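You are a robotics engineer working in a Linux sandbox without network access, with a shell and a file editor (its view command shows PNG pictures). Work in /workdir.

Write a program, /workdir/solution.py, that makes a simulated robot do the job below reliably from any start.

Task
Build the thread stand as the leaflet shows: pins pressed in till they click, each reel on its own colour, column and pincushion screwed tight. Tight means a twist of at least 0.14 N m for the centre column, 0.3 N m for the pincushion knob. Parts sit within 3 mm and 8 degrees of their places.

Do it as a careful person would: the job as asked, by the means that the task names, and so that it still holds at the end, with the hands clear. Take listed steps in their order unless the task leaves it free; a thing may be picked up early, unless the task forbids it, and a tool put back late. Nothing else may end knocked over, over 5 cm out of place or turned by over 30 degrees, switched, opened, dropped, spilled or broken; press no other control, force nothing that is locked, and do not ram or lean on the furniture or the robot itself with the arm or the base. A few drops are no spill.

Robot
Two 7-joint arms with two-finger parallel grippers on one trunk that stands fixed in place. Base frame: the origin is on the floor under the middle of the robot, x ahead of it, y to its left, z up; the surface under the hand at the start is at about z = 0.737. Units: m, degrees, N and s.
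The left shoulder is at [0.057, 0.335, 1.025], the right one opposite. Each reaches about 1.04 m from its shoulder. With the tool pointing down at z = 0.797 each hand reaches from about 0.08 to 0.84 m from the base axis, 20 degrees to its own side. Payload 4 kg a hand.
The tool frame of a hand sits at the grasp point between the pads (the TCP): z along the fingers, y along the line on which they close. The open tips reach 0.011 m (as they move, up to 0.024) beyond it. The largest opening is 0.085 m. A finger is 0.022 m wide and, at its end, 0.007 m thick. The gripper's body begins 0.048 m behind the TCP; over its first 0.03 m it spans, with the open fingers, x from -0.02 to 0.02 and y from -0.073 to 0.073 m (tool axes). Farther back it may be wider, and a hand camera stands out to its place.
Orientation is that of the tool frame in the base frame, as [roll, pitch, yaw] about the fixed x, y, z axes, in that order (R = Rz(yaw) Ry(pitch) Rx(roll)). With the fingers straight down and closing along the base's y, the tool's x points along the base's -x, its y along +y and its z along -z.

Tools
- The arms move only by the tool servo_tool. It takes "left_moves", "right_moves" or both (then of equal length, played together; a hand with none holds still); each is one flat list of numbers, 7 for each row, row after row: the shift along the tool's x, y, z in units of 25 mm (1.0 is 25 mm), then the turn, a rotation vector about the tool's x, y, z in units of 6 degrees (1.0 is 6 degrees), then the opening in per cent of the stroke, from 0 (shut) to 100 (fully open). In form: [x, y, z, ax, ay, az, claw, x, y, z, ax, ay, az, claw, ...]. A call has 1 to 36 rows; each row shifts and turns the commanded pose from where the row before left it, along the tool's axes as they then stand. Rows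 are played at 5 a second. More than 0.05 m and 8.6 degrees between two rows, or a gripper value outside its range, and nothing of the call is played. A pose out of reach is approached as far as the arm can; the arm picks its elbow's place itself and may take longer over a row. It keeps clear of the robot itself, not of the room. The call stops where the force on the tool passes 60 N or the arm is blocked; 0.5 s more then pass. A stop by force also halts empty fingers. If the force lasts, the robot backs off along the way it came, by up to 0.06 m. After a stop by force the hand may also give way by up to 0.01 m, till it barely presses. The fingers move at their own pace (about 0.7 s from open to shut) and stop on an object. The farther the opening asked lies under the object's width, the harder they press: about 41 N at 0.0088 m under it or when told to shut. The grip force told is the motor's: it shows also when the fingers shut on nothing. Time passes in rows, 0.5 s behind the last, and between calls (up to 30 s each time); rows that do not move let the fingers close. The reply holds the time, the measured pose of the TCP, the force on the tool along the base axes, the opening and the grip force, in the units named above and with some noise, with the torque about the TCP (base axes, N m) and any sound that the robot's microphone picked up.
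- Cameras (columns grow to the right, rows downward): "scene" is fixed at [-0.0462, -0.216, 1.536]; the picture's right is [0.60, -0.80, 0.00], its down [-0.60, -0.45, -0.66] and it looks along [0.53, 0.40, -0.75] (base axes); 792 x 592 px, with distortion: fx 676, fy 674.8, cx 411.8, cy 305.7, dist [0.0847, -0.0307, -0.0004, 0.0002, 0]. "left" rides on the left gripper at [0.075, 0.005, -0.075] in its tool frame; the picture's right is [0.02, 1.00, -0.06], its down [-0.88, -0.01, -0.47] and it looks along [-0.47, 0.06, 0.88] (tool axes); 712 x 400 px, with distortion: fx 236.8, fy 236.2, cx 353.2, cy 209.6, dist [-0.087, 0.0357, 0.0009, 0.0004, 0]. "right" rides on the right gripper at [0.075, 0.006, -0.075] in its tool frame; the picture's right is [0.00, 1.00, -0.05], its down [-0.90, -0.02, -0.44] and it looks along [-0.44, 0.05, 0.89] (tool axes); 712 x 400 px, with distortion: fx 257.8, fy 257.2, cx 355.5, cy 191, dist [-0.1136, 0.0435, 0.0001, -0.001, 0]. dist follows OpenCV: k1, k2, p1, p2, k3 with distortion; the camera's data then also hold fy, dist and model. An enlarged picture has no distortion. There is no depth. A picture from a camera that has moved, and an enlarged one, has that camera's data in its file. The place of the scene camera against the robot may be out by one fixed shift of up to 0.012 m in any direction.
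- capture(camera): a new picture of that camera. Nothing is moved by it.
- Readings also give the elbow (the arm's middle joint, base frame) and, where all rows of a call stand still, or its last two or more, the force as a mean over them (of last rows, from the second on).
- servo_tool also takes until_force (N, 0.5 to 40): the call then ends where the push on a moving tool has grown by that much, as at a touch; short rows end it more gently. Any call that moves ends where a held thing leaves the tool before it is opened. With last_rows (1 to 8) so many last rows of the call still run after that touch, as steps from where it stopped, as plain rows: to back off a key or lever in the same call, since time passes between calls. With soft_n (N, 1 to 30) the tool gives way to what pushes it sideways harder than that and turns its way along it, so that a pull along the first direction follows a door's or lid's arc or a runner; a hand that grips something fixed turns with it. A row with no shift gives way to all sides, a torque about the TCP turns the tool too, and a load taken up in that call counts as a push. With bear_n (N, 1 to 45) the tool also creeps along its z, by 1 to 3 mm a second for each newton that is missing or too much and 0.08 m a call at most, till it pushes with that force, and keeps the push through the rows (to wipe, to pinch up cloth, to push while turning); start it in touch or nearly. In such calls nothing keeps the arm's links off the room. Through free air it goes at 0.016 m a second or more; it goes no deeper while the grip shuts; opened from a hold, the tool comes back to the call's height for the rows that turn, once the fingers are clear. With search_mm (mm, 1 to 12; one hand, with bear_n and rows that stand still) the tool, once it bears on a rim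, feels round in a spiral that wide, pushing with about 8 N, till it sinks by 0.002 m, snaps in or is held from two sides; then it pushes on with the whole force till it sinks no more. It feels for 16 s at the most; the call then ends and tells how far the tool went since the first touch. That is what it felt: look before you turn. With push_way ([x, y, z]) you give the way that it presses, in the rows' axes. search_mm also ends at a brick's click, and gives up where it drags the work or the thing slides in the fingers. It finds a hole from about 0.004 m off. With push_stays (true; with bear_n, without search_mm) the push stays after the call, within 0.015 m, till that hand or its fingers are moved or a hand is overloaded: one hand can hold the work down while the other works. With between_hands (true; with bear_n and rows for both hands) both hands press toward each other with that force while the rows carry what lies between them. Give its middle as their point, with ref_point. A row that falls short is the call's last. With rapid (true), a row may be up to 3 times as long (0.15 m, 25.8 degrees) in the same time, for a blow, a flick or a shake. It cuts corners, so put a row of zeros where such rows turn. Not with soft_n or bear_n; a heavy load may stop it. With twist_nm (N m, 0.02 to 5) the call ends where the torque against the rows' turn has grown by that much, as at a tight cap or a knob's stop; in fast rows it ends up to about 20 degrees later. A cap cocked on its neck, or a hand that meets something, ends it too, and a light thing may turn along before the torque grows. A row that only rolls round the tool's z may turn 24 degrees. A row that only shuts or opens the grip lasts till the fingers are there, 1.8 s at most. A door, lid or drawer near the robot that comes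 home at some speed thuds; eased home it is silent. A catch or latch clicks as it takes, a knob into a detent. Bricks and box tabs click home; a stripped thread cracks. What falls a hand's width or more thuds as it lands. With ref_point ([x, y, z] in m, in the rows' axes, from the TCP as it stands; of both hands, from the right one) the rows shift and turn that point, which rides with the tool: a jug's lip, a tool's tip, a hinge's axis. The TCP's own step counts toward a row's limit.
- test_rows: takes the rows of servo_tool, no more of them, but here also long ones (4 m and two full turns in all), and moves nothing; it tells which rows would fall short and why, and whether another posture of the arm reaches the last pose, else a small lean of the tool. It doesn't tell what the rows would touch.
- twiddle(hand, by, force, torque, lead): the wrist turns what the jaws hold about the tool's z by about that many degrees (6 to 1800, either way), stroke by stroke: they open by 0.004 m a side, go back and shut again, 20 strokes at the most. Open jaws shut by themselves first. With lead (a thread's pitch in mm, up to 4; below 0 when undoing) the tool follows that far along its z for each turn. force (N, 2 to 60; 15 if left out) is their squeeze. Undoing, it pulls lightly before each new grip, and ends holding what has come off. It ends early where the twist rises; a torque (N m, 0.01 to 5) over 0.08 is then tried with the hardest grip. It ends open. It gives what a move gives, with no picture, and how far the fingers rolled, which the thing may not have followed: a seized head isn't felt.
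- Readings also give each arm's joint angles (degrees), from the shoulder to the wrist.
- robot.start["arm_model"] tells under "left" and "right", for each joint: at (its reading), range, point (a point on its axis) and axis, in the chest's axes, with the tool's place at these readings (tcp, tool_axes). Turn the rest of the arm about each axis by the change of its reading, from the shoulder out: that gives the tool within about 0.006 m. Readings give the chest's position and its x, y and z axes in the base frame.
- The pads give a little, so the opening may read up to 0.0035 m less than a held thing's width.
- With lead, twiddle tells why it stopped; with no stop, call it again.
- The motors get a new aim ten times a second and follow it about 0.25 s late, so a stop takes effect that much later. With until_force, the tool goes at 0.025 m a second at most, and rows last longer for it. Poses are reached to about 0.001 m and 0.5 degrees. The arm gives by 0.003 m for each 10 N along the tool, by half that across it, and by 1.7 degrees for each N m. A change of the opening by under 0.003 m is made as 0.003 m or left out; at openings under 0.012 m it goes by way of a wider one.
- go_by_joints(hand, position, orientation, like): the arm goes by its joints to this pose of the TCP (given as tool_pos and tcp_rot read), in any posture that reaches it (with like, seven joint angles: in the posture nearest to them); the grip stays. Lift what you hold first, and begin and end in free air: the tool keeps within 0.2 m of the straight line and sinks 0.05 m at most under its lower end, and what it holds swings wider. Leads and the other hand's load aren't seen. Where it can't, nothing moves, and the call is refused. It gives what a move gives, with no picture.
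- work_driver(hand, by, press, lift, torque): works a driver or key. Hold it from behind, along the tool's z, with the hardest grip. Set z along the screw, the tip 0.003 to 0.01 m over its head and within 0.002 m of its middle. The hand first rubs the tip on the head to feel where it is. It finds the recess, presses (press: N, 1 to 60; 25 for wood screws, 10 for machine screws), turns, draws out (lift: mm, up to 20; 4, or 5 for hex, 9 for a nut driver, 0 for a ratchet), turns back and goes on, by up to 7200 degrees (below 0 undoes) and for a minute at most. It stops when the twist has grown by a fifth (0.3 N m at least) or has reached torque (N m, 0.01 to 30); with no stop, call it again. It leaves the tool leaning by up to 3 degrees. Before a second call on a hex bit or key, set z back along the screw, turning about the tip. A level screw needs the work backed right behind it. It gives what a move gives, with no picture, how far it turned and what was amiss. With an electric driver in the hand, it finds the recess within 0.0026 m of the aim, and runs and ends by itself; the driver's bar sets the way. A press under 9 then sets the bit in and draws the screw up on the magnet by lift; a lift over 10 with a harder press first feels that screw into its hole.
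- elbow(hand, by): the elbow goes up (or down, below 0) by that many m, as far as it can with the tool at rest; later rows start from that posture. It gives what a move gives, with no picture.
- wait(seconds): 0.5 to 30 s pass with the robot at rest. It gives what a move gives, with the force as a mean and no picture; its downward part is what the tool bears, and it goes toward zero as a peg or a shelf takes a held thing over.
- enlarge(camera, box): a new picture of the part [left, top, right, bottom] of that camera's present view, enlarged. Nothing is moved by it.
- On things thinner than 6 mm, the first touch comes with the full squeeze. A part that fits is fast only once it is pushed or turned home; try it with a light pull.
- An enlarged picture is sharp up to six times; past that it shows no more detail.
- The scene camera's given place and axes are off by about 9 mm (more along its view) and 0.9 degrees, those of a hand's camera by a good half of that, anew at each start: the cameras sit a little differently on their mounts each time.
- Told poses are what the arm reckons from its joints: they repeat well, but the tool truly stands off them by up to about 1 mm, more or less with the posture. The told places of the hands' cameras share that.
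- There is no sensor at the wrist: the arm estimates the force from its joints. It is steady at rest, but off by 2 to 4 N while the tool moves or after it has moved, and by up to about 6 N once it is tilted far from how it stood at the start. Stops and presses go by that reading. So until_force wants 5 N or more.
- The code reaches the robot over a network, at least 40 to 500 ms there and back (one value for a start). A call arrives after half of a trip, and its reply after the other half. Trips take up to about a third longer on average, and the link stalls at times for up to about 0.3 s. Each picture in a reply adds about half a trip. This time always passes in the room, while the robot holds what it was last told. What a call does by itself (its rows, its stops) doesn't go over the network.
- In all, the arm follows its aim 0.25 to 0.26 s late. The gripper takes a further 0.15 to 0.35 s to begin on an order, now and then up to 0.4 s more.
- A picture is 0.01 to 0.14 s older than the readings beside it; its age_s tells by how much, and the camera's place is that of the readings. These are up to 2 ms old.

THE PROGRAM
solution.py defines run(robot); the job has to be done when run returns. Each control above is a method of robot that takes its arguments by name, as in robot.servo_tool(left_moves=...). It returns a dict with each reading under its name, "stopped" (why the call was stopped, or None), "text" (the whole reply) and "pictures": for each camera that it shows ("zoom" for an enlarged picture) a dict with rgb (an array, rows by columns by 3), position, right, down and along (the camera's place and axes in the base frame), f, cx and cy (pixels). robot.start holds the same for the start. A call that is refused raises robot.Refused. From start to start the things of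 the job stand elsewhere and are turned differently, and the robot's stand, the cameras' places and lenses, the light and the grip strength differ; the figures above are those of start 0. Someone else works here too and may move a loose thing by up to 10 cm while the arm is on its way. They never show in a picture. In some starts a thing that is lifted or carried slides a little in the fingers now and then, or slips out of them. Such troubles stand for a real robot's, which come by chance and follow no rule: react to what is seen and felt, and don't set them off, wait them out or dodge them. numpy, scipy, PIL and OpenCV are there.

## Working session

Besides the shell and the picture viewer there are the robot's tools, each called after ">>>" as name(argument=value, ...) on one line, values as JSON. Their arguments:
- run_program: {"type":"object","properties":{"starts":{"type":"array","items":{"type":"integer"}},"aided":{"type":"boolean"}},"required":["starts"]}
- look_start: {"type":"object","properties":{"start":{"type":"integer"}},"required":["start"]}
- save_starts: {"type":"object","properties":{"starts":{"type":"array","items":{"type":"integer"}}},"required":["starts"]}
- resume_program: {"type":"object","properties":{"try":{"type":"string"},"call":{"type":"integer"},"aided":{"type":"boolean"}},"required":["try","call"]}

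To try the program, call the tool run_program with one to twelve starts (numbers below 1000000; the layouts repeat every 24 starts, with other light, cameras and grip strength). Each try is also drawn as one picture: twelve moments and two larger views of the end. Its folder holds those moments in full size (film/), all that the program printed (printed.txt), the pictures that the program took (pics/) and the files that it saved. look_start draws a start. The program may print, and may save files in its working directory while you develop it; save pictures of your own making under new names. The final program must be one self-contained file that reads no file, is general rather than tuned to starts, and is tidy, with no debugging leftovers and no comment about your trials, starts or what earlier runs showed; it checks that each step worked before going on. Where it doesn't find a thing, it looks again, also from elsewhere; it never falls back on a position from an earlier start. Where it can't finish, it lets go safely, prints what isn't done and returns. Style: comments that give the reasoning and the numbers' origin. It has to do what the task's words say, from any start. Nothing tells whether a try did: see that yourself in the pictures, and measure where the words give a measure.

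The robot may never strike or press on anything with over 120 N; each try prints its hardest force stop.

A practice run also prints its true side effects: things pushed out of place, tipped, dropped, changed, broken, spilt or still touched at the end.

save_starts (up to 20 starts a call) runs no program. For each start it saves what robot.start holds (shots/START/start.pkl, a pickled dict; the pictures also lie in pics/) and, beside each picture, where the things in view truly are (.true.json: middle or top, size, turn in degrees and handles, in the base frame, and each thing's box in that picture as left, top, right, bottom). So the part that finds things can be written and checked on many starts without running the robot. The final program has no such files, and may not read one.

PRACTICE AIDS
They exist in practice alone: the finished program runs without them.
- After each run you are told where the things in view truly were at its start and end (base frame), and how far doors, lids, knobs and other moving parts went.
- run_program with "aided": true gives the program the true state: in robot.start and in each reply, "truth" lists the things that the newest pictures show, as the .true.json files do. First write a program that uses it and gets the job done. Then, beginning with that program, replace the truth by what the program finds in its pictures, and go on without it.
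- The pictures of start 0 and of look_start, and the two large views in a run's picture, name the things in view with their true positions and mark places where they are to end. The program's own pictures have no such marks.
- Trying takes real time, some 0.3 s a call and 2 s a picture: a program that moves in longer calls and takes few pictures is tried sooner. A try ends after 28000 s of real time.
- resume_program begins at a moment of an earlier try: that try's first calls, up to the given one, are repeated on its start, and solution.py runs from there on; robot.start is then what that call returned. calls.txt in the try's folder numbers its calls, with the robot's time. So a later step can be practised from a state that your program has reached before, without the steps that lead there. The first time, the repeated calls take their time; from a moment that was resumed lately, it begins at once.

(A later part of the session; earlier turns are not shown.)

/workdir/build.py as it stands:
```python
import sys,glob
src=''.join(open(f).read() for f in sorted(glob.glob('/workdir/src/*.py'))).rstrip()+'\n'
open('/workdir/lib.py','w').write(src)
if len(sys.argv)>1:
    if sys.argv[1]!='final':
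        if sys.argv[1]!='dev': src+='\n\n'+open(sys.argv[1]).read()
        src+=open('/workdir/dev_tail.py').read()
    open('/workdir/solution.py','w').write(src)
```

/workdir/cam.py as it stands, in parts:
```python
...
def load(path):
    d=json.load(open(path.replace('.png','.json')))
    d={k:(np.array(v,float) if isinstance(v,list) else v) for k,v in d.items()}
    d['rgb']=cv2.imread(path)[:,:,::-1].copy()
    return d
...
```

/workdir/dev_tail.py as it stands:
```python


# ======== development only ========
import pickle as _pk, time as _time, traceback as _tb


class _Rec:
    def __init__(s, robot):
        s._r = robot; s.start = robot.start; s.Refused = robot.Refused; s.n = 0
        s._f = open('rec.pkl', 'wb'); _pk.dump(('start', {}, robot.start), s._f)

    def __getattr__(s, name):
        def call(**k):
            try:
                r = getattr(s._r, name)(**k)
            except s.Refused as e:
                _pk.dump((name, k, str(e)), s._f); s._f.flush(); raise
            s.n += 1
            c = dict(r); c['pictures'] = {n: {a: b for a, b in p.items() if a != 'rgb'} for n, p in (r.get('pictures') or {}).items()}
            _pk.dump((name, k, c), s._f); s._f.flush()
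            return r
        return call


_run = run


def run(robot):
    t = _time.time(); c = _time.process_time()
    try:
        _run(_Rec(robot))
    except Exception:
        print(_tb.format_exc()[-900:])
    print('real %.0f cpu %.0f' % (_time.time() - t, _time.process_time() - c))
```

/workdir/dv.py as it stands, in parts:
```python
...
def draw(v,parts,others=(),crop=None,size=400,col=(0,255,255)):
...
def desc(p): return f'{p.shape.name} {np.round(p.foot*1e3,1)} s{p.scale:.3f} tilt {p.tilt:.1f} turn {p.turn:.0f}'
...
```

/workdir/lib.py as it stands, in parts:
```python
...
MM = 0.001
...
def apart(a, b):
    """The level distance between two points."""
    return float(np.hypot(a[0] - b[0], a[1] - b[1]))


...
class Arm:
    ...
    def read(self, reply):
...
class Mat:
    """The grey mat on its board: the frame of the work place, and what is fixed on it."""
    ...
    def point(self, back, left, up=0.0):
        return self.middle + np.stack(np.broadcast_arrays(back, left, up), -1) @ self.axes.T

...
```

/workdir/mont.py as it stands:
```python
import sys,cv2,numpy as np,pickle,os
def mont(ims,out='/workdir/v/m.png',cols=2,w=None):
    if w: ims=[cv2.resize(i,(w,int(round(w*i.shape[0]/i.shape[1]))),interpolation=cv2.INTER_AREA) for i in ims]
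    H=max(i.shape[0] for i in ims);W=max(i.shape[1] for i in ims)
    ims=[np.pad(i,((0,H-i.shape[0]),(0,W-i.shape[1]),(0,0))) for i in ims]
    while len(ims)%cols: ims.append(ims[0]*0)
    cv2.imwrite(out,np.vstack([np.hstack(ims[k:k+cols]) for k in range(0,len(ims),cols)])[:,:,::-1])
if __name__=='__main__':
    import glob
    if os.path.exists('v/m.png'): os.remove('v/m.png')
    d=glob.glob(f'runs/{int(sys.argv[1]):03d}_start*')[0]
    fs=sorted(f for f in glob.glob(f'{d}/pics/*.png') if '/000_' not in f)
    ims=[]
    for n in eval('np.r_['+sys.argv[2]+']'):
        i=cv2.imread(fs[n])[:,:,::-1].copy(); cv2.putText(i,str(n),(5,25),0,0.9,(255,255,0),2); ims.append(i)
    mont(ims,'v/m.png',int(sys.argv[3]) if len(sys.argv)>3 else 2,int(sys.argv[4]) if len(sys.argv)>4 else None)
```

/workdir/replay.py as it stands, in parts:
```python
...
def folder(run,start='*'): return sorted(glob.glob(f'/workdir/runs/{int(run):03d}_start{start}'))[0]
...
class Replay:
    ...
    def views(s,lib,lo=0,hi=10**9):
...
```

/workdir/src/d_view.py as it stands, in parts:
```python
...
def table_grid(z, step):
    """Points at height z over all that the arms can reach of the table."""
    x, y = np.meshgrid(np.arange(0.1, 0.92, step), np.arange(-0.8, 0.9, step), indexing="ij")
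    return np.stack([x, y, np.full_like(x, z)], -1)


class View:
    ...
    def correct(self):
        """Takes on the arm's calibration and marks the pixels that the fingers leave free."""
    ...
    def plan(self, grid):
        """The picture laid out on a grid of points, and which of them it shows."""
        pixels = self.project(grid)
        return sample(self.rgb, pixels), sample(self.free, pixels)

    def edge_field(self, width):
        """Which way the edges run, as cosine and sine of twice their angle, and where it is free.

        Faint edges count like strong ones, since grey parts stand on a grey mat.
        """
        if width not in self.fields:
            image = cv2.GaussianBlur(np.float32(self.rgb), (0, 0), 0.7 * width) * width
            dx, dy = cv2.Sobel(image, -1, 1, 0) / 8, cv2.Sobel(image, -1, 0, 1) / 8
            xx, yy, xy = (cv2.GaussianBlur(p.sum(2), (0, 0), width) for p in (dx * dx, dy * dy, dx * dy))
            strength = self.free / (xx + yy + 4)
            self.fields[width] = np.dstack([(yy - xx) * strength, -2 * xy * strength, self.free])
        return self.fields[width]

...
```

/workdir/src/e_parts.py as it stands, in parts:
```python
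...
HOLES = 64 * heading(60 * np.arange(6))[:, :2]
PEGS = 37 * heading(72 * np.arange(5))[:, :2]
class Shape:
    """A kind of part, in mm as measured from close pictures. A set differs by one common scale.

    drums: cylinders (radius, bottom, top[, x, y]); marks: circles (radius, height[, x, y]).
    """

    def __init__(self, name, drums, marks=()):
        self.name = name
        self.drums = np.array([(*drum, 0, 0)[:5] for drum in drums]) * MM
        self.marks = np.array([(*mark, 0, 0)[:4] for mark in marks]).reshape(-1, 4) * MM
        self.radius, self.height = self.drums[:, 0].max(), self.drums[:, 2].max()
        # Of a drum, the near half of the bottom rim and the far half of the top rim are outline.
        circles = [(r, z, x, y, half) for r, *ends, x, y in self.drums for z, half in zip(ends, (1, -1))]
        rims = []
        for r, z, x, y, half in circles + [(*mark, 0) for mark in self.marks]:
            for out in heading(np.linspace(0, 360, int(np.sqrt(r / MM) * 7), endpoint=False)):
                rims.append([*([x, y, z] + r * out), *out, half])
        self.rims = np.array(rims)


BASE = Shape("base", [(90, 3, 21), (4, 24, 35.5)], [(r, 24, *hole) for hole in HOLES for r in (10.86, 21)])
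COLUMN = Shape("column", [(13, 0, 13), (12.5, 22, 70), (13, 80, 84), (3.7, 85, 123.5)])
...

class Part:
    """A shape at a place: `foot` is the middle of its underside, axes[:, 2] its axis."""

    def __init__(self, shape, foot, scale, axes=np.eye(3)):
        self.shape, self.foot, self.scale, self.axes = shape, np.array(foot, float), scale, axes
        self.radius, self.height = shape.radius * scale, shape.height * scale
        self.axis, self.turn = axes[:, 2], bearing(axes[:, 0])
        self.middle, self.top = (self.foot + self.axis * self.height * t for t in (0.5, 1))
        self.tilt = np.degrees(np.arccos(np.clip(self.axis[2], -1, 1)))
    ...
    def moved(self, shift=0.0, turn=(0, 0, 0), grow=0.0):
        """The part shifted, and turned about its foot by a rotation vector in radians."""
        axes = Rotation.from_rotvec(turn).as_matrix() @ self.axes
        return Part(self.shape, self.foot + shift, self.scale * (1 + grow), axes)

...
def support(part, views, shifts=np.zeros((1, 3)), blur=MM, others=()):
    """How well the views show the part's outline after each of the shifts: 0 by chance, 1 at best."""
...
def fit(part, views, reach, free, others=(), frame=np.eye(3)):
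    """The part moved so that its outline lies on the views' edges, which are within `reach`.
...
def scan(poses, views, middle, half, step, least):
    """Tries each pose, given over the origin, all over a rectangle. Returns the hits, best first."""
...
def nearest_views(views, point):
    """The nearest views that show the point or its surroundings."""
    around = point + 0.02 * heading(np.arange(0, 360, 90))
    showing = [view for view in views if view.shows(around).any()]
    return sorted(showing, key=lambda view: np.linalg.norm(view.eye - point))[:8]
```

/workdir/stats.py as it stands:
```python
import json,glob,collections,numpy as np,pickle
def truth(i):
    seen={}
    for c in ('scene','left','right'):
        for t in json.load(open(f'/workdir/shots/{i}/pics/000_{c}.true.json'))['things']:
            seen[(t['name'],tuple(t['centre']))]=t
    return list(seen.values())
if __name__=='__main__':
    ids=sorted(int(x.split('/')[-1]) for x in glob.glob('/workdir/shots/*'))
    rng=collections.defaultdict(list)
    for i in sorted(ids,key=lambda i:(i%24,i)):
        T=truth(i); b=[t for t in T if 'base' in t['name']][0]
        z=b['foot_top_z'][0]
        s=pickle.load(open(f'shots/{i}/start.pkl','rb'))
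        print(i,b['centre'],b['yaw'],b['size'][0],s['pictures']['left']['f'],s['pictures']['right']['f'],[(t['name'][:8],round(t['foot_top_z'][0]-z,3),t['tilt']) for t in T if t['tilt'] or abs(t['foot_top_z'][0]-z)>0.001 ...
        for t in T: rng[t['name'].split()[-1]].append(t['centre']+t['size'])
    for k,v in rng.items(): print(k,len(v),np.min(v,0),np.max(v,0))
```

```bash
cd /workdir && python3 - <<'EOF'
s=open('/workdir/src/e_parts.py').read()
a=s.index('BASE = Shape'); b=s.index('class Part')
s=s[:a]+'''BASE = Shape("base", [(90, 3, 20.8), (3.7, 24, 35.2)], [(r, 24, *hole) for hole in HOLES for r in (10.86, 21)], 60)
COLUMN = Shape("column", [(12.8, 0.9, 13), (12.6, 22, 70), (12.8, 78.8, 84.7), (3.6, 85, 122.7)])
PIN = Shape("pin", [(3.0, 1.1, 61)])
REEL = Shape("reel", [(15, 0.5, 2.5), (14.3, 2.7, 41), (15, 41, 43.5)], [(3.7, 44)])
TIER = Shape("tier", [(49.8, 1, 7.6), (16.9, 8, 27.8), *[(2.5, 8, 22, *peg) for peg in PEGS]], [(4.55, 27.9)], 72)
BOBBIN = Shape("bobbin", [(10.45, 0.4, 0.8), (9.8, 0.8, 10.5), (10.3, 10.9, 11.3)], [(3.17, 11.25)])
CUSHION = Shape("pincushion", [(21.7, 0.7, 15), (21.5, 22, 27)], [(6.3, 37.5)])


'''+s[b:]
s=s.replace('''    drums: cylinders (radius, bottom, top[, x, y]); marks: circles (radius, height[, x, y]).
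''','''    drums: cylinders (radius, bottom, top[, x, y]); marks: circles (radius, height[, x, y]);
    period: the turn after which it looks the same, if its turn shows at all.
''').replace('''marks=()):
        self.name = name
''','''marks=(), period=0):
        self.name, self.period = name, period
''').replace("self.drums[:, 2].max()\n","max([*self.drums[:, 2], *self.marks[:, 1]])\n")
s+='''def settle(part, views, reach, free, others=()):
    """Fits a roughly placed part, its turn included. Returns it with its support."""
    part = fit(part, views, reach, free, others)
    if part.shape.period:
        turns = [part.moved(turn=part.axis * np.radians(a)) for a in range(0, part.shape.period, 3)]
        part = max(turns, key=lambda turned: support(turned, views, others=others)[0])
        part = fit(part, views, reach, free, others)
    return part, support(part, views, blur=0.5 * MM, others=others)[0]


'''
open('/workdir/src/e_parts.py','w').write(s)
EOF
python3 build.py; cat > t6.py <<'EOF'
from dv import *
import sys
from stats import truth
cal=pickle.load(open('cal15.pkl','rb'))
for st in map(int,sys.argv[1:]):
    R=Replay(folder(15,st)); arms,V=R.views(lib)
    for h,a in arms.items(): a.mount_error=cal[st,h]
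    for v in V: v.correct()
    mat=Mat(V,0.747); t=time.time()
    poses=[Part(Shape('d',BASE.drums[:1]/MM),[0,0,z],s) for z in (.738,.752) for s in (.94,.99)]
    hits=scan(poses,V,mat.middle,(.25,.45),0.006,0.2)[:3]
    res=[settle(Part(BASE,h.foot,h.scale),nearest_views(V,h.middle),0.008,(9,9,9,0,0,3,5)) for h in hits]
    b,sc=max(res,key=lambda r:r[1]); T=[t for t in truth(st) if 'base' in t['name']][0]
    print('START',st,desc(b),[round(r[1],2) for r in res],'true',T['centre'][:2],T['foot_top_z'][0],round(T['size'][0]/.18,3),'%.0fs'%(time.time()-t))
    print('  per view',np.array([fit(b,[v],0.002,(3,3,0,0,0,1,0)).foot[:2]-b.foot[:2] for v in nearest_views(V,b.middle)]).ravel().round(4)*1e3)
    mat=Mat(V,b.foot[2]); got=[b]
    for sh,n in ((TIER,1),(CUSHION,1),(COLUMN,1),(REEL,6),(BOBBIN,5),(PIN,6)):
        t=time.time()
        hits=scan([Part(sh,[0,0,b.foot[2]-d],b.scale) for d in (0,.009)],V[4:],mat.middle,(.34,.58),0.002,0.2)
        out=[]
        for h in hits:
            if any(apart(h.middle,g.middle)<g.radius+0.8*h.radius for g in got+[o[0] for o in out[:n]]): continue
            vs=nearest_views(V[4:],h.middle)
            out.append((*settle(h,vs,0.003,(3,3,3,3,3,3,0),got),support(h,vs,blur=0.0008)[0]))
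            if len(out)>=n+3: break
        out.sort(key=lambda o:-o[1]); got+=[o[0] for o in out[:n]]
        print('  ',sh.name,len(hits),' '.join(('| ' if i==n else '')+'%.2f/%.2f(%.0f,%.0f)'%(o[1],o[2],(o[0].foot[2]-b.foot[2])*1e3,o[0].tilt) for i,o in enumerate(out)),'%.0fs'%(time.time()-t))
EOF
export OMP_NUM_THREADS=1; (python3 t6.py 1 3 8 9 > /tmp/a.txt 2>&1 &  python3 t6.py 13 15 20 22 > /tmp/b.txt 2>&1; wait); cat /tmp/a.txt /tmp/b.txt
```

```text
START 1 base [361.3  42.4 742.2] s0.991 tilt 0.0 turn 14 [np.float64(0.93), np.float64(0.13), np.float64(0.12)] true [0.362, 0.042] 0.742 0.994 4s
  per view [ 0.1  0.2  0.   0.1  0.2 -0.   0.4 -0.  -0.3 -0.1 -0.4 -0.1 -0.5 -0.1  0.2 -0.1]
   tier 5 0.71/0.50(-1,0) | 0.20/0.21(-3,7) 28s
   pincushion 106 0.84/0.84(-0,1) | 0.51/0.51(-0,5) 0.51/0.54(5,8) 0.49/0.48(2,11) 11s
   column 90 0.75/0.74(-1,0) | 0.30/0.35(1,2) 0.17/0.19(2,0) 0.12/0.12(-10,0) 14s
   reel 118 0.89/0.86(1,1) 0.88/0.85(0,0) 0.87/0.86(1,0) 0.87/0.85(1,1) 0.86/0.85(1,2) 0.84/0.84(1,1) | 0.41/0.44(-2,1) 0.30/0.40(-5,6) 0.12/0.08(-1,1) 14s
   bobbin 104 0.82/0.82(-0,4) 0.79/0.77(-1,2) 0.79/0.77(-1,1) 0.79/0.74(-1,1) 0.74/0.70(-1,3) | 0.38/0.38(1,0) 0.36/0.40(-9,0) 0.32/0.38(-10,2) 10s
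   pin 244 0.61/0.55(-0,0) 0.59/0.60(-0,0) 0.56/0.52(3,3) 0.53/0.51(2,2) 0.53/0.52(-11,1) 0.52/0.51(-1,2) | 0.51/0.51(-11,2) 0.49/0.53(-10,4) 0.10/0.07(-8,1) 6s
START 3 base [463.5 292.3 739.8] s0.975 tilt 0.0 turn 10 [np.float64(0.93), np.float64(0.12), np.float64(0.35)] true [0.462, 0.291] 0.74 0.972 4s
  per view [ 0.1 -0.1 -0.1  0.1  0.  -0.2 -0.1 -0.   0.3  0.1 -0.1 -0.2  0.1  0.3 -0.5 -0. ]
   tier 12 0.65/0.64(0,0) | 0.27/0.26(-0,5) 0.26/0.26(-11,5) 0.26/0.26(-9,0) 26s
   pincushion 87 0.82/0.80(0,1) | 0.56/0.58(1,8) 0.55/0.60(-0,7) 0.50/0.53(3,9) 10s
   column 83 0.69/0.68(0,0) | 0.43/0.35(-12,4) 0.39/0.41(-3,2) 0.25/0.42(-14,2) 12s
   reel 116 0.87/0.86(1,1) 0.86/0.85(1,1) 0.86/0.84(1,1) 0.86/0.83(1,1) 0.85/0.84(1,1) 0.79/0.78(1,1) | 0.35/0.36(-1,1) 0.18/0.17(-1,5) 0.15/0.14(-12,4) 11s
   bobbin 109 0.79/0.78(0,5) 0.77/0.76(-0,3) 0.75/0.76(0,3) 0.68/0.68(0,2) 0.66/0.66(-0,4) | 0.38/0.40(-13,1) 0.36/0.37(-7,2) 0.34/0.38(-11,4) 9s
   pin 333 0.64/0.65(-11,0) 0.64/0.61(-4,2) 0.63/0.60(0,0) 0.59/0.60(-10,2) 0.56/0.55(0,1) 0.55/0.51(-0,0) | 0.55/0.53(0,0) 0.55/0.55(-10,2) 0.43/0.55(-5,6) 6s
START 8 base [589.1  57.6 750.3] s0.945 tilt 0.0 turn 39 [np.float64(0.93), np.float64(0.12), np.float64(0.14)] true [0.59, 0.058] 0.75 0.944 4s
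  per view [-0.2 -0.3  0.3  0.5  0.3  0.2 -0.2 -0.1  0.  -0.1 -0.2 -0.1 -0.3 -0.1 -0.1  0.1]
   tier 8 0.69/0.50(-1,0) | 0.30/0.23(1,4) 0.27/0.24(3,3) 0.19/0.22(1,3) 24s
   pincushion 103 0.85/0.84(0,1) | 0.60/0.63(-0,7) 0.53/0.54(-1,2) 0.48/0.57(1,8) 10s
   column 92 0.74/0.73(-1,0) | 0.38/0.35(1,2) 0.35/0.31(4,1) 0.30/0.31(-6,1) 12s
   reel 124 0.88/0.87(0,1) 0.87/0.86(1,0) 0.87/0.85(-8,2) 0.86/0.84(-8,1) 0.86/0.85(1,1) 0.85/0.84(-8,2) | 0.42/0.41(1,5) 0.42/0.43(2,0) 0.36/0.44(-3,3) 12s
   bobbin 134 0.80/0.78(-1,1) 0.78/0.77(-0,1) 0.78/0.76(-1,1) 0.73/0.73(-0,1) 0.72/0.71(-0,2) | 0.33/0.36(-9,6) 0.19/0.40(-3,2) 0.08/0.11(-6,2) 11s
   pin 281 0.66/0.66(-1,0) 0.65/0.64(-0,0) 0.63/0.58(-2,7) 0.62/0.58(-0,2) 0.62/0.59(-9,3) 0.57/0.58(-13,0) | 0.56/0.55(-9,1) 0.44/0.54(-2,5) 0.42/0.55(-12,4) 6s
START 9 base [390.6  25.8 758. ] s0.963 tilt 0.0 turn 14 [np.float64(0.93), np.float64(0.13), np.float64(0.08)] true [0.391, 0.025] 0.758 0.967 5s
  per view [-0.   0.4  0.2 -0.2  0.  -0.  -0.1 -0.  -0.1 -0.2 -0.1  0.2 -0.  -0.2 -0.1  0.2]
   tier 26 0.72/0.52(-0,0) | 0.41/0.42(-12,3) 0.40/0.42(-4,4) 0.36/0.37(-13,1) 25s
   pincushion 116 0.83/0.82(-1,1) | 0.54/0.55(-9,5) 0.52/0.52(0,1) 0.52/0.51(3,7) 10s
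   column 118 0.75/0.75(-0,0) | 0.50/0.49(-0,7) 0.49/0.51(-10,5) 0.46/0.43(-10,7) 12s
   reel 140 0.88/0.85(1,2) 0.88/0.86(1,1) 0.87/0.87(0,1) 0.86/0.84(0,1) 0.86/0.86(1,0) 0.86/0.84(0,1) | 0.57/0.57(1,2) 0.23/0.22(-3,4) 0.18/0.18(-9,6) 11s
   bobbin 122 0.82/0.81(-0,1) 0.81/0.80(-0,1) 0.77/0.74(-1,2) 0.75/0.72(-0,2) 0.74/0.73(-9,1) | 0.60/0.58(-8,3) 0.59/0.57(1,4) 0.35/0.53(0,1) 10s
   pin 303 0.68/0.67(-8,2) 0.67/0.62(-8,1) 0.65/0.63(-0,2) 0.65/0.64(-9,0) 0.63/0.63(-12,1) 0.62/0.65(-12,1) | 0.62/0.65(-10,1) 0.58/0.55(-7,3) 0.53/0.55(0,3) 5s
START 13 base [525.2 182.2 749.3] s0.970 tilt 0.0 turn 26 [np.float64(0.93), np.float64(0.08), np.float64(0.08)] true [0.525, 0.182] 0.75 0.972 5s
  per view [ 0.1 -0.   1.1 -0.2 -0.4  0.8  0.3  0.3 -0.6 -0.4 -0.2 -0.3 -0.   0.3 -0.3  0.2]
   tier 3 0.67/0.49(1,0) | 0.28/0.26(3,6) 29s
   pincushion 72 0.83/0.82(1,1) | 0.58/0.60(-0,6) 0.45/0.54(4,17) 0.44/0.48(-8,16) 11s
   column 58 0.71/0.70(1,0) | 0.38/0.36(-9,2) 0.36/0.36(-0,2) 0.33/0.36(-1,3) 13s
   reel 81 0.87/0.85(-0,1) 0.86/0.84(-0,1) 0.86/0.81(-0,2) 0.85/0.84(-9,2) 0.85/0.84(-0,1) 0.83/0.82(0,1) | 0.47/0.46(-9,2) 0.38/0.38(0,3) 0.35/0.37(3,1) 13s
   bobbin 80 0.78/0.76(0,1) 0.77/0.76(1,2) 0.75/0.74(1,2) 0.72/0.72(0,3) 0.67/0.67(1,1) | 0.37/0.51(-1,1) 0.27/0.31(0,9) 0.25/0.28(-10,1) 11s
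   pin 196 0.67/0.64(-1,0) 0.64/0.62(-1,0) 0.62/0.57(-1,0) 0.58/0.59(-1,1) 0.56/0.59(-10,4) 0.55/0.56(-9,6) | 0.54/0.58(-10,6) 0.54/0.51(-9,4) 0.46/0.57(-11,1) 7s
START 15 base [531.2 171.7 739.6] s0.958 tilt 0.0 turn -2 [np.float64(0.91), np.float64(0.1), np.float64(0.11)] true [0.532, 0.171] 0.739 0.961 5s
  per view [ 1.3 -0.6 -0.   0.  -0.7  0.1  1.5 -0.6 -0.1  0.2 -0.   0.3  1.3 -0.6 -0.7 -0.3]
   tier 5 0.67/0.64(-0,1) 31s
   pincushion 68 0.80/0.80(0,1) | 0.57/0.57(1,7) 0.56/0.59(5,7) 0.46/0.54(5,11) 12s
   column 61 0.71/0.68(-0,0) | 0.34/0.34(1,3) 0.34/0.35(-9,2) 0.33/0.34(-10,2) 16s
   reel 83 0.86/0.86(1,0) 0.85/0.82(2,2) 0.85/0.84(1,2) 0.84/0.83(1,2) 0.82/0.79(-7,1) 0.81/0.80(2,1) | 0.38/0.38(-8,2) 0.37/0.38(-0,2) 0.32/0.39(-3,6) 13s
   bobbin 93 0.77/0.77(0,6) 0.77/0.76(-1,1) 0.70/0.69(1,1) 0.39/0.41(-13,7) 0.35/0.36(-1,14) | 0.34/0.38(-8,6) 0.33/0.34(-7,4) 0.33/0.37(-12,8) 10s
   pin 207 0.64/0.61(-0,6) 0.58/0.58(-13,1) 0.58/0.56(-10,2) 0.57/0.55(-8,4) 0.57/0.55(-3,2) 0.54/0.53(-0,0) | 0.54/0.55(-10,4) 0.51/0.53(2,2) 0.47/0.49(-7,3) 6s
START 20 base [444.6 102.2 739.5] s0.987 tilt 0.0 turn -3 [np.float64(0.94), np.float64(0.14), np.float64(0.11)] true [0.444, 0.102] 0.739 0.989 4s
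  per view [-0.2 -0.2  0.   0.4  0.  -0.3  0.3  0.1 -0.2 -0.1 -0.   0.  -0.   0.   0.   0.1]
   tier 5 0.70/0.51(-1,0) | 0.19/0.20(-8,4) 26s
   pincushion 90 0.83/0.83(-0,1) | 0.60/0.61(3,5) 0.53/0.57(1,4) 0.49/0.50(0,10) 10s
   column 118 0.75/0.74(-1,0) | 0.41/0.40(-9,3) 0.40/0.39(-0,2) 0.39/0.38(-2,4) 12s
   reel 109 0.88/0.87(1,0) 0.87/0.87(1,0) 0.87/0.87(1,1) 0.86/0.85(0,1) 0.85/0.84(1,1) 0.84/0.84(1,1) | 0.43/0.44(-0,1) 0.38/0.39(-4,6) 0.35/0.32(-1,4) 11s
   bobbin 99 0.84/0.81(-1,1) 0.76/0.73(-10,2) 0.74/0.73(0,4) 0.73/0.67(-0,2) 0.70/0.66(-9,4) | 0.34/0.35(-12,4) 0.31/0.33(-1,2) 0.29/0.32(-0,11) 11s
   pin 277 0.67/0.68(-10,1) 0.67/0.68(0,1) 0.65/0.58(-0,0) 0.65/0.65(1,0) 0.63/0.57(2,7) 0.62/0.62(-9,2) | 0.61/0.57(-0,0) 0.56/0.57(-11,3) 0.55/0.56(-9,2) 6s
START 22 base [558.1 137.1 754.2] s0.958 tilt 0.0 turn 49 [np.float64(0.93), np.float64(0.09), np.float64(0.12)] true [0.558, 0.137] 0.754 0.961 5s
  per view [-0.1 -0.  -0.4  0.2  0.2 -0.1 -0.3 -0.1  0.5 -0.2  0.1 -0.  -0.2  0.3  0.3  0.1]
   tier 4 0.69/0.55(0,0) | 0.24/0.22(-11,10) 0.20/0.20(-10,3) 0.16/0.21(-1,8) 31s
   pincushion 69 0.82/0.81(0,1) | 0.52/0.55(4,7) 0.46/0.53(-1,4) 0.41/0.46(1,15) 11s
   column 61 0.71/0.70(-0,0) | 0.34/0.27(-8,3) 0.34/0.38(-1,0) 0.28/0.31(-7,5) 13s
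   reel 82 0.86/0.84(1,1) 0.86/0.85(1,0) 0.86/0.84(1,1) 0.84/0.82(1,1) 0.77/0.77(1,1) 0.45/0.48(-12,4) | 0.45/0.44(-11,1) 0.36/0.37(2,0) 0.35/0.38(-8,3) 11s
   bobbin 88 0.80/0.76(0,1) 0.76/0.77(-0,3) 0.73/0.73(-0,2) 0.68/0.68(-9,2) 0.38/0.39(-8,3) | 0.37/0.40(-10,1) 0.30/0.37(-2,1) 0.28/0.31(-10,7) 9s
   pin 165 0.70/0.64(-1,0) 0.54/0.51(5,3) 0.53/0.51(-0,0) 0.51/0.55(-9,3) 0.51/0.55(-9,3) 0.47/0.52(1,5) | 0.44/0.53(-4,1) 0.44/0.54(-12,0) 0.39/0.35(-1,4) 5s
```

```bash
cd /workdir && python3 - <<'EOF'
s=open('/workdir/src/d_view.py').read()
s=s.replace('''            strength = self.free / (xx + yy + 4)
''','''            grain = cv2.medianBlur(np.uint8(np.minimum(8 * np.sqrt(xx + yy), 255)), 51) / 8
            strength = np.float32(self.free / (xx + yy + 3 + 3 * grain ** 2))
''').replace('''        Faint edges count like strong ones, since grey parts stand on a grey mat.
''','''        An edge counts by how it stands out from its surroundings: the faint one of a grey
        bobbin on the grey mat counts in full, the table's grain hardly.
''')
open('/workdir/src/d_view.py','w').write(s)
s=open('/workdir/t6.py').read()
s=s.replace("((TIER,1),(CUSHION,1),(COLUMN,1),(REEL,6),(BOBBIN,5),(PIN,6))","((TIER,1),(CUSHION,1),(COLUMN,1),(REEL,6),(BOBBIN,5),(PIN,6))").replace("(.34,.58),0.002,0.2)","(.34,.58),max(0.002,sh.radius/5)if sh is not TIER else 0.005,0.2)")
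s=s.replace("""np.array([fit(b,[v],0.002,(3,3,0,0,0,1,0)).foot[:2]-b.foot[:2] for v in nearest_views(V,b.middle)]).ravel().round(4)*1e3)""","""*sorted(v.arm.side[0]+str(((fit(b,[v],0.002,(3,3,0,0,0,1,0)).foot[:2]-b.foot[:2])*1e3).round(1)) for v in nearest_views(V,b.middle)))""")
s=s.replace("'%.2f/%.2f(%.0f,%.0f)'%(o[1],o[2],(o[0].foot[2]-b.foot[2])*1e3,o[0].tilt)","'%.0f(%.0f)'%(100*o[1],(o[0].foot[2]-b.foot[2])*1e3)").replace("n+3","n+2")
open('/workdir/t6.py','w').write(s)
EOF
python3 build.py; export OMP_NUM_THREADS=1; (python3 t6.py 1 3 8 9 > /tmp/a.txt 2>&1 &  python3 t6.py 13 15 20 22 > /tmp/b.txt 2>&1; wait); cat /tmp/a.txt /tmp/b.txt
```

```text
START 1 base [361.3  42.4 742.2] s0.991 tilt 0.0 turn 14 [np.float64(0.72), np.float64(0.11), np.float64(0.09)] true [0.362, 0.042] 0.742 0.994 6s
  per view l[-0.3 -0.1] l[-0.4 -0.1] l[-0.5 -0.1] r[ 0.2 -0. ] r[ 0.2 -0.1] r[ 0.4 -0. ] r[0.  0.1] r[0.1 0.2]
   tier 1 61(-1) 5s
   pincushion 27 66(-1) | 32(0) 30(1) 2s
   column 33 60(-1) | 28(2) 25(-1) 9s
   reel 44 86(0) 85(1) 82(1) 82(1) 82(1) 77(1) | 38(-2) 37(-10) 6s
   bobbin 39 80(-0) 76(-1) 75(-1) 75(-1) 63(-1) | 42(-0) 31(-7) 9s
   pin 76 48(-0) 47(-10) 44(3) 43(-3) 40(-11) 40(-11) | 11(-8) 8(0) 6s
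START 3 base [463.5 292.3 739.8] s0.975 tilt 0.0 turn 10 [np.float64(0.71), np.float64(0.08), np.float64(0.06)] true [0.462, 0.291] 0.74 0.972 4s
  per view l[ 0.  -0.2] l[ 0.1 -0.1] l[-0.1  0.1] l[-0.1 -0. ] l[-0.1 -0.2] l[0.1 0.3] l[0.3 0.1] r[-0.5 -0. ]
   tier 2 52(0) | 14(-8) 5s
   pincushion 24 62(0) | 41(2) 24(-11) 2s
   column 22 56(0) | 30(-11) 20(-14) 8s
   reel 46 83(1) 82(1) 82(1) 79(1) 78(1) 73(1) | 32(-9) 32(-7) 6s
   bobbin 24 76(0) 72(-0) 71(0) 64(-0) 56(0) | 31(-2) 26(-8) 9s
   pin 81 49(-11) 48(3) 46(0) 46(1) 45(-4) 44(0) | 39(1) 20(-7) 5s
START 8 base [589.1  57.6 750.3] s0.945 tilt 0.0 turn 39 [np.float64(0.71), np.float64(0.14), np.float64(0.11)] true [0.59, 0.058] 0.75 0.944 6s
  per view l[-0.2 -0.1] l[-0.2 -0.1] l[-0.2 -0.3] l[-0.3 -0.1] r[ 0.  -0.1] r[-0.1  0.1] r[0.3 0.2] r[0.3 0.5]
   tier 1 57(-1) 5s
   pincushion 27 68(-0) | 40(5) 37(-2) 3s
   column 32 59(-1) | 33(1) 17(-9) 8s
   reel 47 86(0) 84(1) 79(1) 79(-8) 78(-8) 78(-8) | 35(-8) 32(-1) 7s
   bobbin 45 76(-1) 73(-0) 66(-0) 64(-0) 57(-0) | 30(-0) 24(-9) 9s
   pin 81 54(-1) 52(-1) 50(-2) 46(-11) 44(-0) 44(0) | 42(-9) 42(3) 6s
START 9 base [390.6  25.8 758. ] s0.963 tilt 0.0 turn 14 [np.float64(0.73), np.float64(0.07), np.float64(0.1)] true [0.391, 0.025] 0.758 0.967 5s
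  per view l[ 0. -0.] l[ 0.2 -0.2] l[-0.  -0.2] l[-0.1 -0. ] r[-0.   0.4] r[-0.1  0.2] r[-0.1  0.2] r[-0.1 -0.2]
   tier 2 62(-0) | 18(-8) 4s
   pincushion 30 64(-0) | 36(1) 32(4) 2s
   column 23 60(-0) | 28(-8) 26(1) 7s
   reel 51 84(1) 83(1) 83(0) 81(0) 81(0) 79(1) | 46(-10) 45(-1) 5s
   bobbin 51 78(-0) 76(-0) 66(-1) 62(-0) 59(-9) | 36(0) 19(-1) 9s
   pin 79 61(-1) 57(-3) 56(-12) 52(-1) 51(-0) 48(-13) | 46(-9) 40(-1) 5s
START 13 base [525.2 182.2 749.3] s0.970 tilt 0.0 turn 26 [np.float64(0.7), np.float64(0.07), np.float64(0.07)] true [0.525, 0.182] 0.75 0.972 6s
  per view l[ 0.1 -0. ] l[ 1.1 -0.2] l[-0.2 -0.3] l[-0.3  0.2] l[-0.6 -0.4] l[0.3 0.3] r[-0.   0.3] r[-0.4  0.8]
   tier 1 52(1) 5s
   pincushion 23 65(1) | 42(-9) 41(2) 3s
   column 23 57(1) | 33(-9) 21(-0) 9s
   reel 36 82(-0) 81(-0) 80(-9) 79(-0) 79(-0) 75(0) | 47(-9) 26(3) 7s
   bobbin 24 73(1) 73(0) 63(1) 59(0) 59(1) | 39(-1) 26(-10) 11s
   pin 75 57(-1) 50(-1) 47(-1) 45(-11) 44(-1) 41(1) | 41(3) 40(-9) 7s
START 15 base [531.2 171.7 739.6] s0.958 tilt 0.0 turn -2 [np.float64(0.66), np.float64(0.08), np.float64(0.07)] true [0.532, 0.171] 0.739 0.961 6s
  per view l[-0.   0.3] l[-0.  0.] l[-0.1  0.2] l[-0.7  0.1] l[-0.7 -0.3] r[ 1.3 -0.6] r[ 1.3 -0.6] r[ 1.5 -0.6]
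   tier 1 53(-0) 5s
   pincushion 21 59(0) | 44(2) 38(4) 3s
   column 16 57(0) | 32(1) 29(-8) 10s
   reel 36 84(1) 80(2) 80(1) 80(1) 73(2) 71(-7) | 31(-1) 29(-3) 7s
   bobbin 26 74(0) 70(-1) 61(1) 30(-6) 25(-7) | 25(-9) 21(2) 11s
   pin 46 52(-0) 49(5) 49(2) 45(-13) 45(-0) 44(-0) | 40(-14) 35(-7) 7s
START 20 base [444.6 102.2 739.5] s0.987 tilt 0.0 turn -3 [np.float64(0.72), np.float64(0.14), np.float64(0.07)] true [0.444, 0.102] 0.739 0.989 5s
  per view l[ 0.  -0.3] l[-0.  0.] l[-0.2 -0.1] l[-0.2 -0.2] r[-0.  0.] r[0.  0.1] r[0.  0.4] r[0.3 0.1]
   tier 1 57(-1) 4s
   pincushion 22 60(-0) | 41(1) 41(2) 3s
   column 42 57(-1) | 35(0) 34(-0) 8s
Traceback (most recent call last):
  File "/workdir/t6.py", line 24, in <module>
    out.append((*settle(h,vs,0.003,(3,3,3,3,3,3,0),got),support(h,vs,blur=0.0008)[0]))
                 ~~~~~~^^^^^^^^^^^^^^^^^^^^^^^^^^^^^^^^
  File "/workdir/lib.py", line 518, in settle
    part = fit(part, views, reach, free, others)
  File "/workdir/lib.py", line 479, in fit
    rows, misses, noises = np.vstack(rows) * spread, np.hstack(misses), np.hstack(noises)
                           ~~~~~~~~~^^^^^^
ValueError: need at least one array to concatenate
```

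```bash
cd /workdir && cat > t7.py <<'EOF'
from dv import *
import sys
cal=pickle.load(open('cal15.pkl','rb')); ims=[]
for st,z,s in ((1,.7422,.991),(9,.758,.963)):
    R=Replay(folder(15,st)); arms,V=R.views(lib)
    for h,a in arms.items(): a.mount_error=cal[st,h]
    for v in V: v.correct()
    mat=Mat(V,z); c=mat.point(0.1,0.3)
    hits=scan([Part(PIN,[0,0,z-d],s) for d in (0,.009)],V[4:],c,(.08,.16),0.002,0.3)
    for h in hits[:10]: print(desc(h),support(h,nearest_views(V[4:],h.middle),blur=.0008).round(2),np.array([support(h,[v],blur=.0008)[0] for v in nearest_views(V[4:],h.middle)]).round(1))
    for v in nearest_views(V[4:],c)[:6]: ims.append(draw(v,[Part(Shape('x',[(1,0,.1)]),c,1)],crop=0.13,size=470))
mont(ims,'v/m.png',4)
EOF
python3 t7.py
```

```text
pin [512.6 289.8 742.2] s0.991 tilt 0.0 turn 0 [0.46] [0.3 0.4 0.3 0.6 0.4 0.7 0.4 0.5]
pin [514.6 393.8 742.2] s0.991 tilt 0.0 turn 0 [0.39] [0.4 0.3 0.3 0.6 0.4 0.4 0.4 0.4]
pin [534.6 329.8 742.2] s0.991 tilt 0.0 turn 0 [0.4] [0.3 0.5 0.2 0.6 0.3 0.4 0.5 0.4]
pin [536.6 369.8 742.2] s0.991 tilt 0.0 turn 0 [0.38] [0.5 0.5 0.4 0.2 0.5 0.1 0.4 0.4]
pin [530.6 251.8 742.2] s0.991 tilt 0.0 turn 0 [0.37] [0.2 0.4 0.4 0.4 0.4 0.6 0.3 0.3]
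pin [538.6 449.8 742.2] s0.991 tilt 0.0 turn 0 [0.34] [ 0.4  0.4  0.3  0.3 -0.   0.3  0.3  0.3]
pin [556.1 331.1 758. ] s0.963 tilt 0.0 turn 0 [0.48] [ 0.5  0.5  0.5  0.5  0.6 -0.1  0.3  0.4]
pin [556.1 373.1 758. ] s0.963 tilt 0.0 turn 0 [0.47] [0.5 0.4 0.4 0.5 0.5]
pin [530.1 271.1 758. ] s0.963 tilt 0.0 turn 0 [0.42] [0.4 0.5 0.5 0.5 0.4 0.4 0.4 0.2]
pin [528.1 233.1 758. ] s0.963 tilt 0.0 turn 0 [0.42] [0.4 0.5 0.3 0.4 0.4 0.6 0.4 0.4]
pin [510.1 215.1 758. ] s0.963 tilt 0.0 turn 0 [0.36] [0.2 0.6 0.2 0.4 0.2 0.7 0.3 0.3]
pin [532.1 309.1 758. ] s0.963 tilt 0.0 turn 0 [0.36] [0.4 0.5 0.3 0.2 0.2 0.5 0.5 0.3]
```

View /workdir/v/m.png

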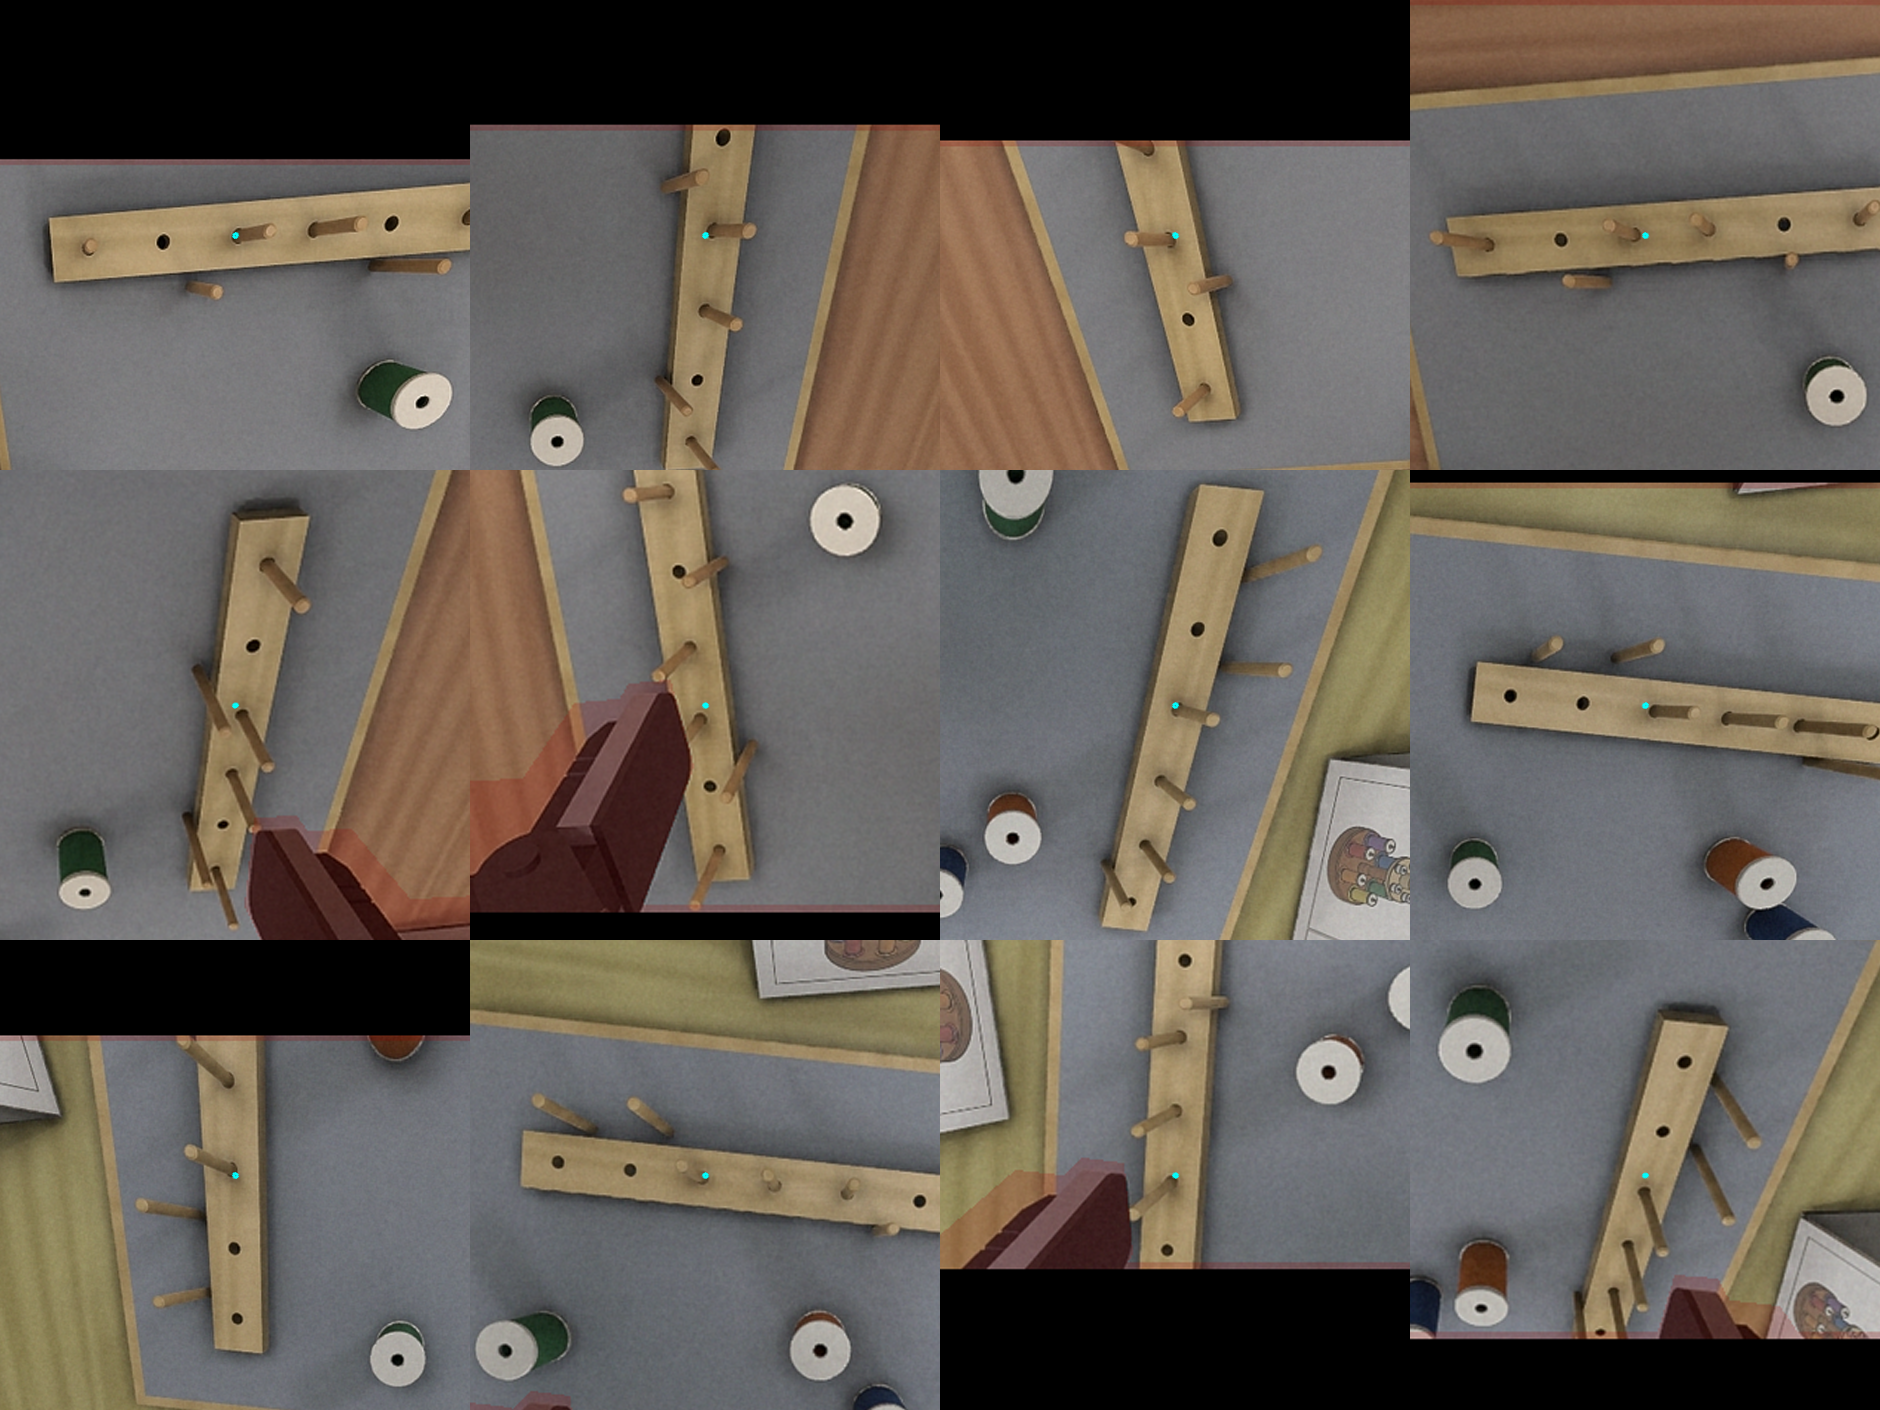

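```bash
cd /workdir && cat > t7.py <<'EOF'
from dv import *
import sys
cal=pickle.load(open('cal15.pkl','rb')); ims=[]
for st,z,s in ((1,.7422,.991),(9,.758,.963),(15,.7396,.958)):
    R=Replay(folder(15,st)); arms,V=R.views(lib)
    for h,a in arms.items(): a.mount_error=cal[st,h]
    for v in V: v.correct()
    mat=Mat(V,z); print(mat.half)
    hits=scan([Part(PIN,[0,0,z-d],s) for d in (0,.009)],V[4:],mat.middle,(.34,.58),0.002,0.25)
    for h in hits[:22]: print(((h.foot-mat.middle)@mat.axes).round(3),support(h,nearest_views(V[4:],h.middle),blur=.0008).round(2),len(nearest_views(V[4:],h.middle)),end='; ')
    g=table_grid(z,0.0015); P=[v.plan(g) for v in V[4:]]
    m=np.ma.median(np.ma.array([p for p,k in P],mask=[np.dstack([k==0]*3) for p,k in P]),0).filled(0).astype(np.uint8)
    ij=lambda p:tuple(np.round((p-g[0,0])[1::-1]/0.0015).astype(int))
    for p in mat.covered: cv2.circle(m,ij(p),0,(255,0,255))
    cv2.polylines(m,[np.array([ij(mat.point(*(mat.half*c))) for c in ((1,1),(1,-1),(-1,-1),(-1,1))])],True,(0,255,0))
    for h in hits[:22]: cv2.circle(m,ij(h.foot),5,(0,255,255))
    ims.append(m[::-1,::-1][60:,100:-100])
mont(ims,'v/m.png',2)
EOF
python3 t7.py
```

```text
[0.1719 0.4539]
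[ 0.259 -0.182 -0.009] [0.51] 6; [ 0.323 -0.388 -0.009] [0.11] 3; [0.08  0.221 0.   ] [0.48] 8; [ 0.315 -0.378  0.   ] [0.09] 3; [ 0.277 -0.34   0.   ] [0.41] 3; [0.247 0.073 0.   ] [0.41] 4; [ 0.225  0.075 -0.009] [0.38] 4; [ 0.237  0.073 -0.009] [0.4] 4; [ 0.263 -0.338 -0.009] [0.39] 6; [0.076 0.325 0.   ] [0.39] 8; [ 0.263 -0.026  0.   ] [0.37] 3; [-0.309 -0.454 -0.009] [0.38] 2; [0.099 0.184 0.   ] [0.4] 8; [0.26  0.068 0.   ] [0.33] 4; [-0.323 -0.453  0.   ] [0.44] 1; [-0.317 -0.456 -0.009] [0.36] 2; [ 0.245 -0.033 -0.009] [0.36] 5; [0.1   0.382 0.   ] [0.36] 8; [ 0.235 -0.029  0.   ] [0.34] 5; [ 0.303 -0.015 -0.009] [0.34] 2; [0.099 0.302 0.   ] [0.34] 8; [0.1   0.262 0.   ] [0.37] 8; [0.168  0.4369]
[ 0.337 -0.098  0.   ] [0.6] 1; [ 0.343 -0.094 -0.009] [0.59] 1; [ 0.314 -0.109  0.   ] [0.57] 1; [ 0.286 -0.126 -0.009] [0.48] 4; [0.121 0.322 0.   ] [0.46] 8; [0.119 0.364 0.   ] [0.47] 5; [ 0.279 -0.009  0.   ] [0.46] 1; [ 0.275 -0.129 -0.009] [0.45] 4; [-0.355  0.437  0.   ] [0.41] 1; [-0.304 -0.337  0.   ] [0.43] 1; [ 0.269 -0.015  0.   ] [0.34] 3; [-0.329  0.431  0.   ] [0.34] 2; [-0.314 -0.332 -0.009] [0.42] 1; [ 0.293 -0.008 -0.009] [0.36] 2; [-0.355  0.431 -0.009] [0.41] 1; [-0.343  0.432 -0.009] [0.4] 1; [0.219 0.279 0.   ] [0.4] 7; [0.236 0.176 0.   ] [0.41] 5; [0.097 0.221 0.   ] [0.41] 8; [0.098 0.299 0.   ] [0.41] 8; [0.229 0.281 0.   ] [0.39] 8; [0.08  0.202 0.   ] [0.38] 8; [0.1692 0.437 ]
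[0.253 0.131 0.   ] [0.5] 6; [-0.365  0.425 -0.009] [0.36] 3; [ 0.268 -0.175  0.   ] [0.48] 6; [-0.379  0.429  0.   ] [0.48] 1; [ 0.258 -0.175 -0.009] [0.45] 7; [ 0.255 -0.02   0.   ] [0.48] 7; [-0.219 -0.615 -0.009] [0.44] 4; [0.077 0.382 0.   ] [0.43] 8; [ 0.239  0.243 -0.009] [0.41] 8; [-0.349  0.415  0.   ] [0.39] 3; [-0.216 -0.609  0.   ] [0.43] 3; [0.252 0.236 0.   ] [0.4] 8; [-0.368  0.333  0.   ] [0.32] 3; [0.096 0.259 0.   ] [0.36] 8; [0.079 0.342 0.   ] [0.35] 8; [-0.356  0.42  -0.009] [0.4] 3; [0.096 0.183 0.   ] [0.36] 8; [0.228 0.239 0.   ] [0.31] 8; [0.097 0.298 0.   ] [0.34] 8; [0.27  0.239 0.   ] [0.31] 6; [0.097 0.221 0.   ] [0.32] 8; [-0.384  0.329 -0.009] [0.32] 3; 
```

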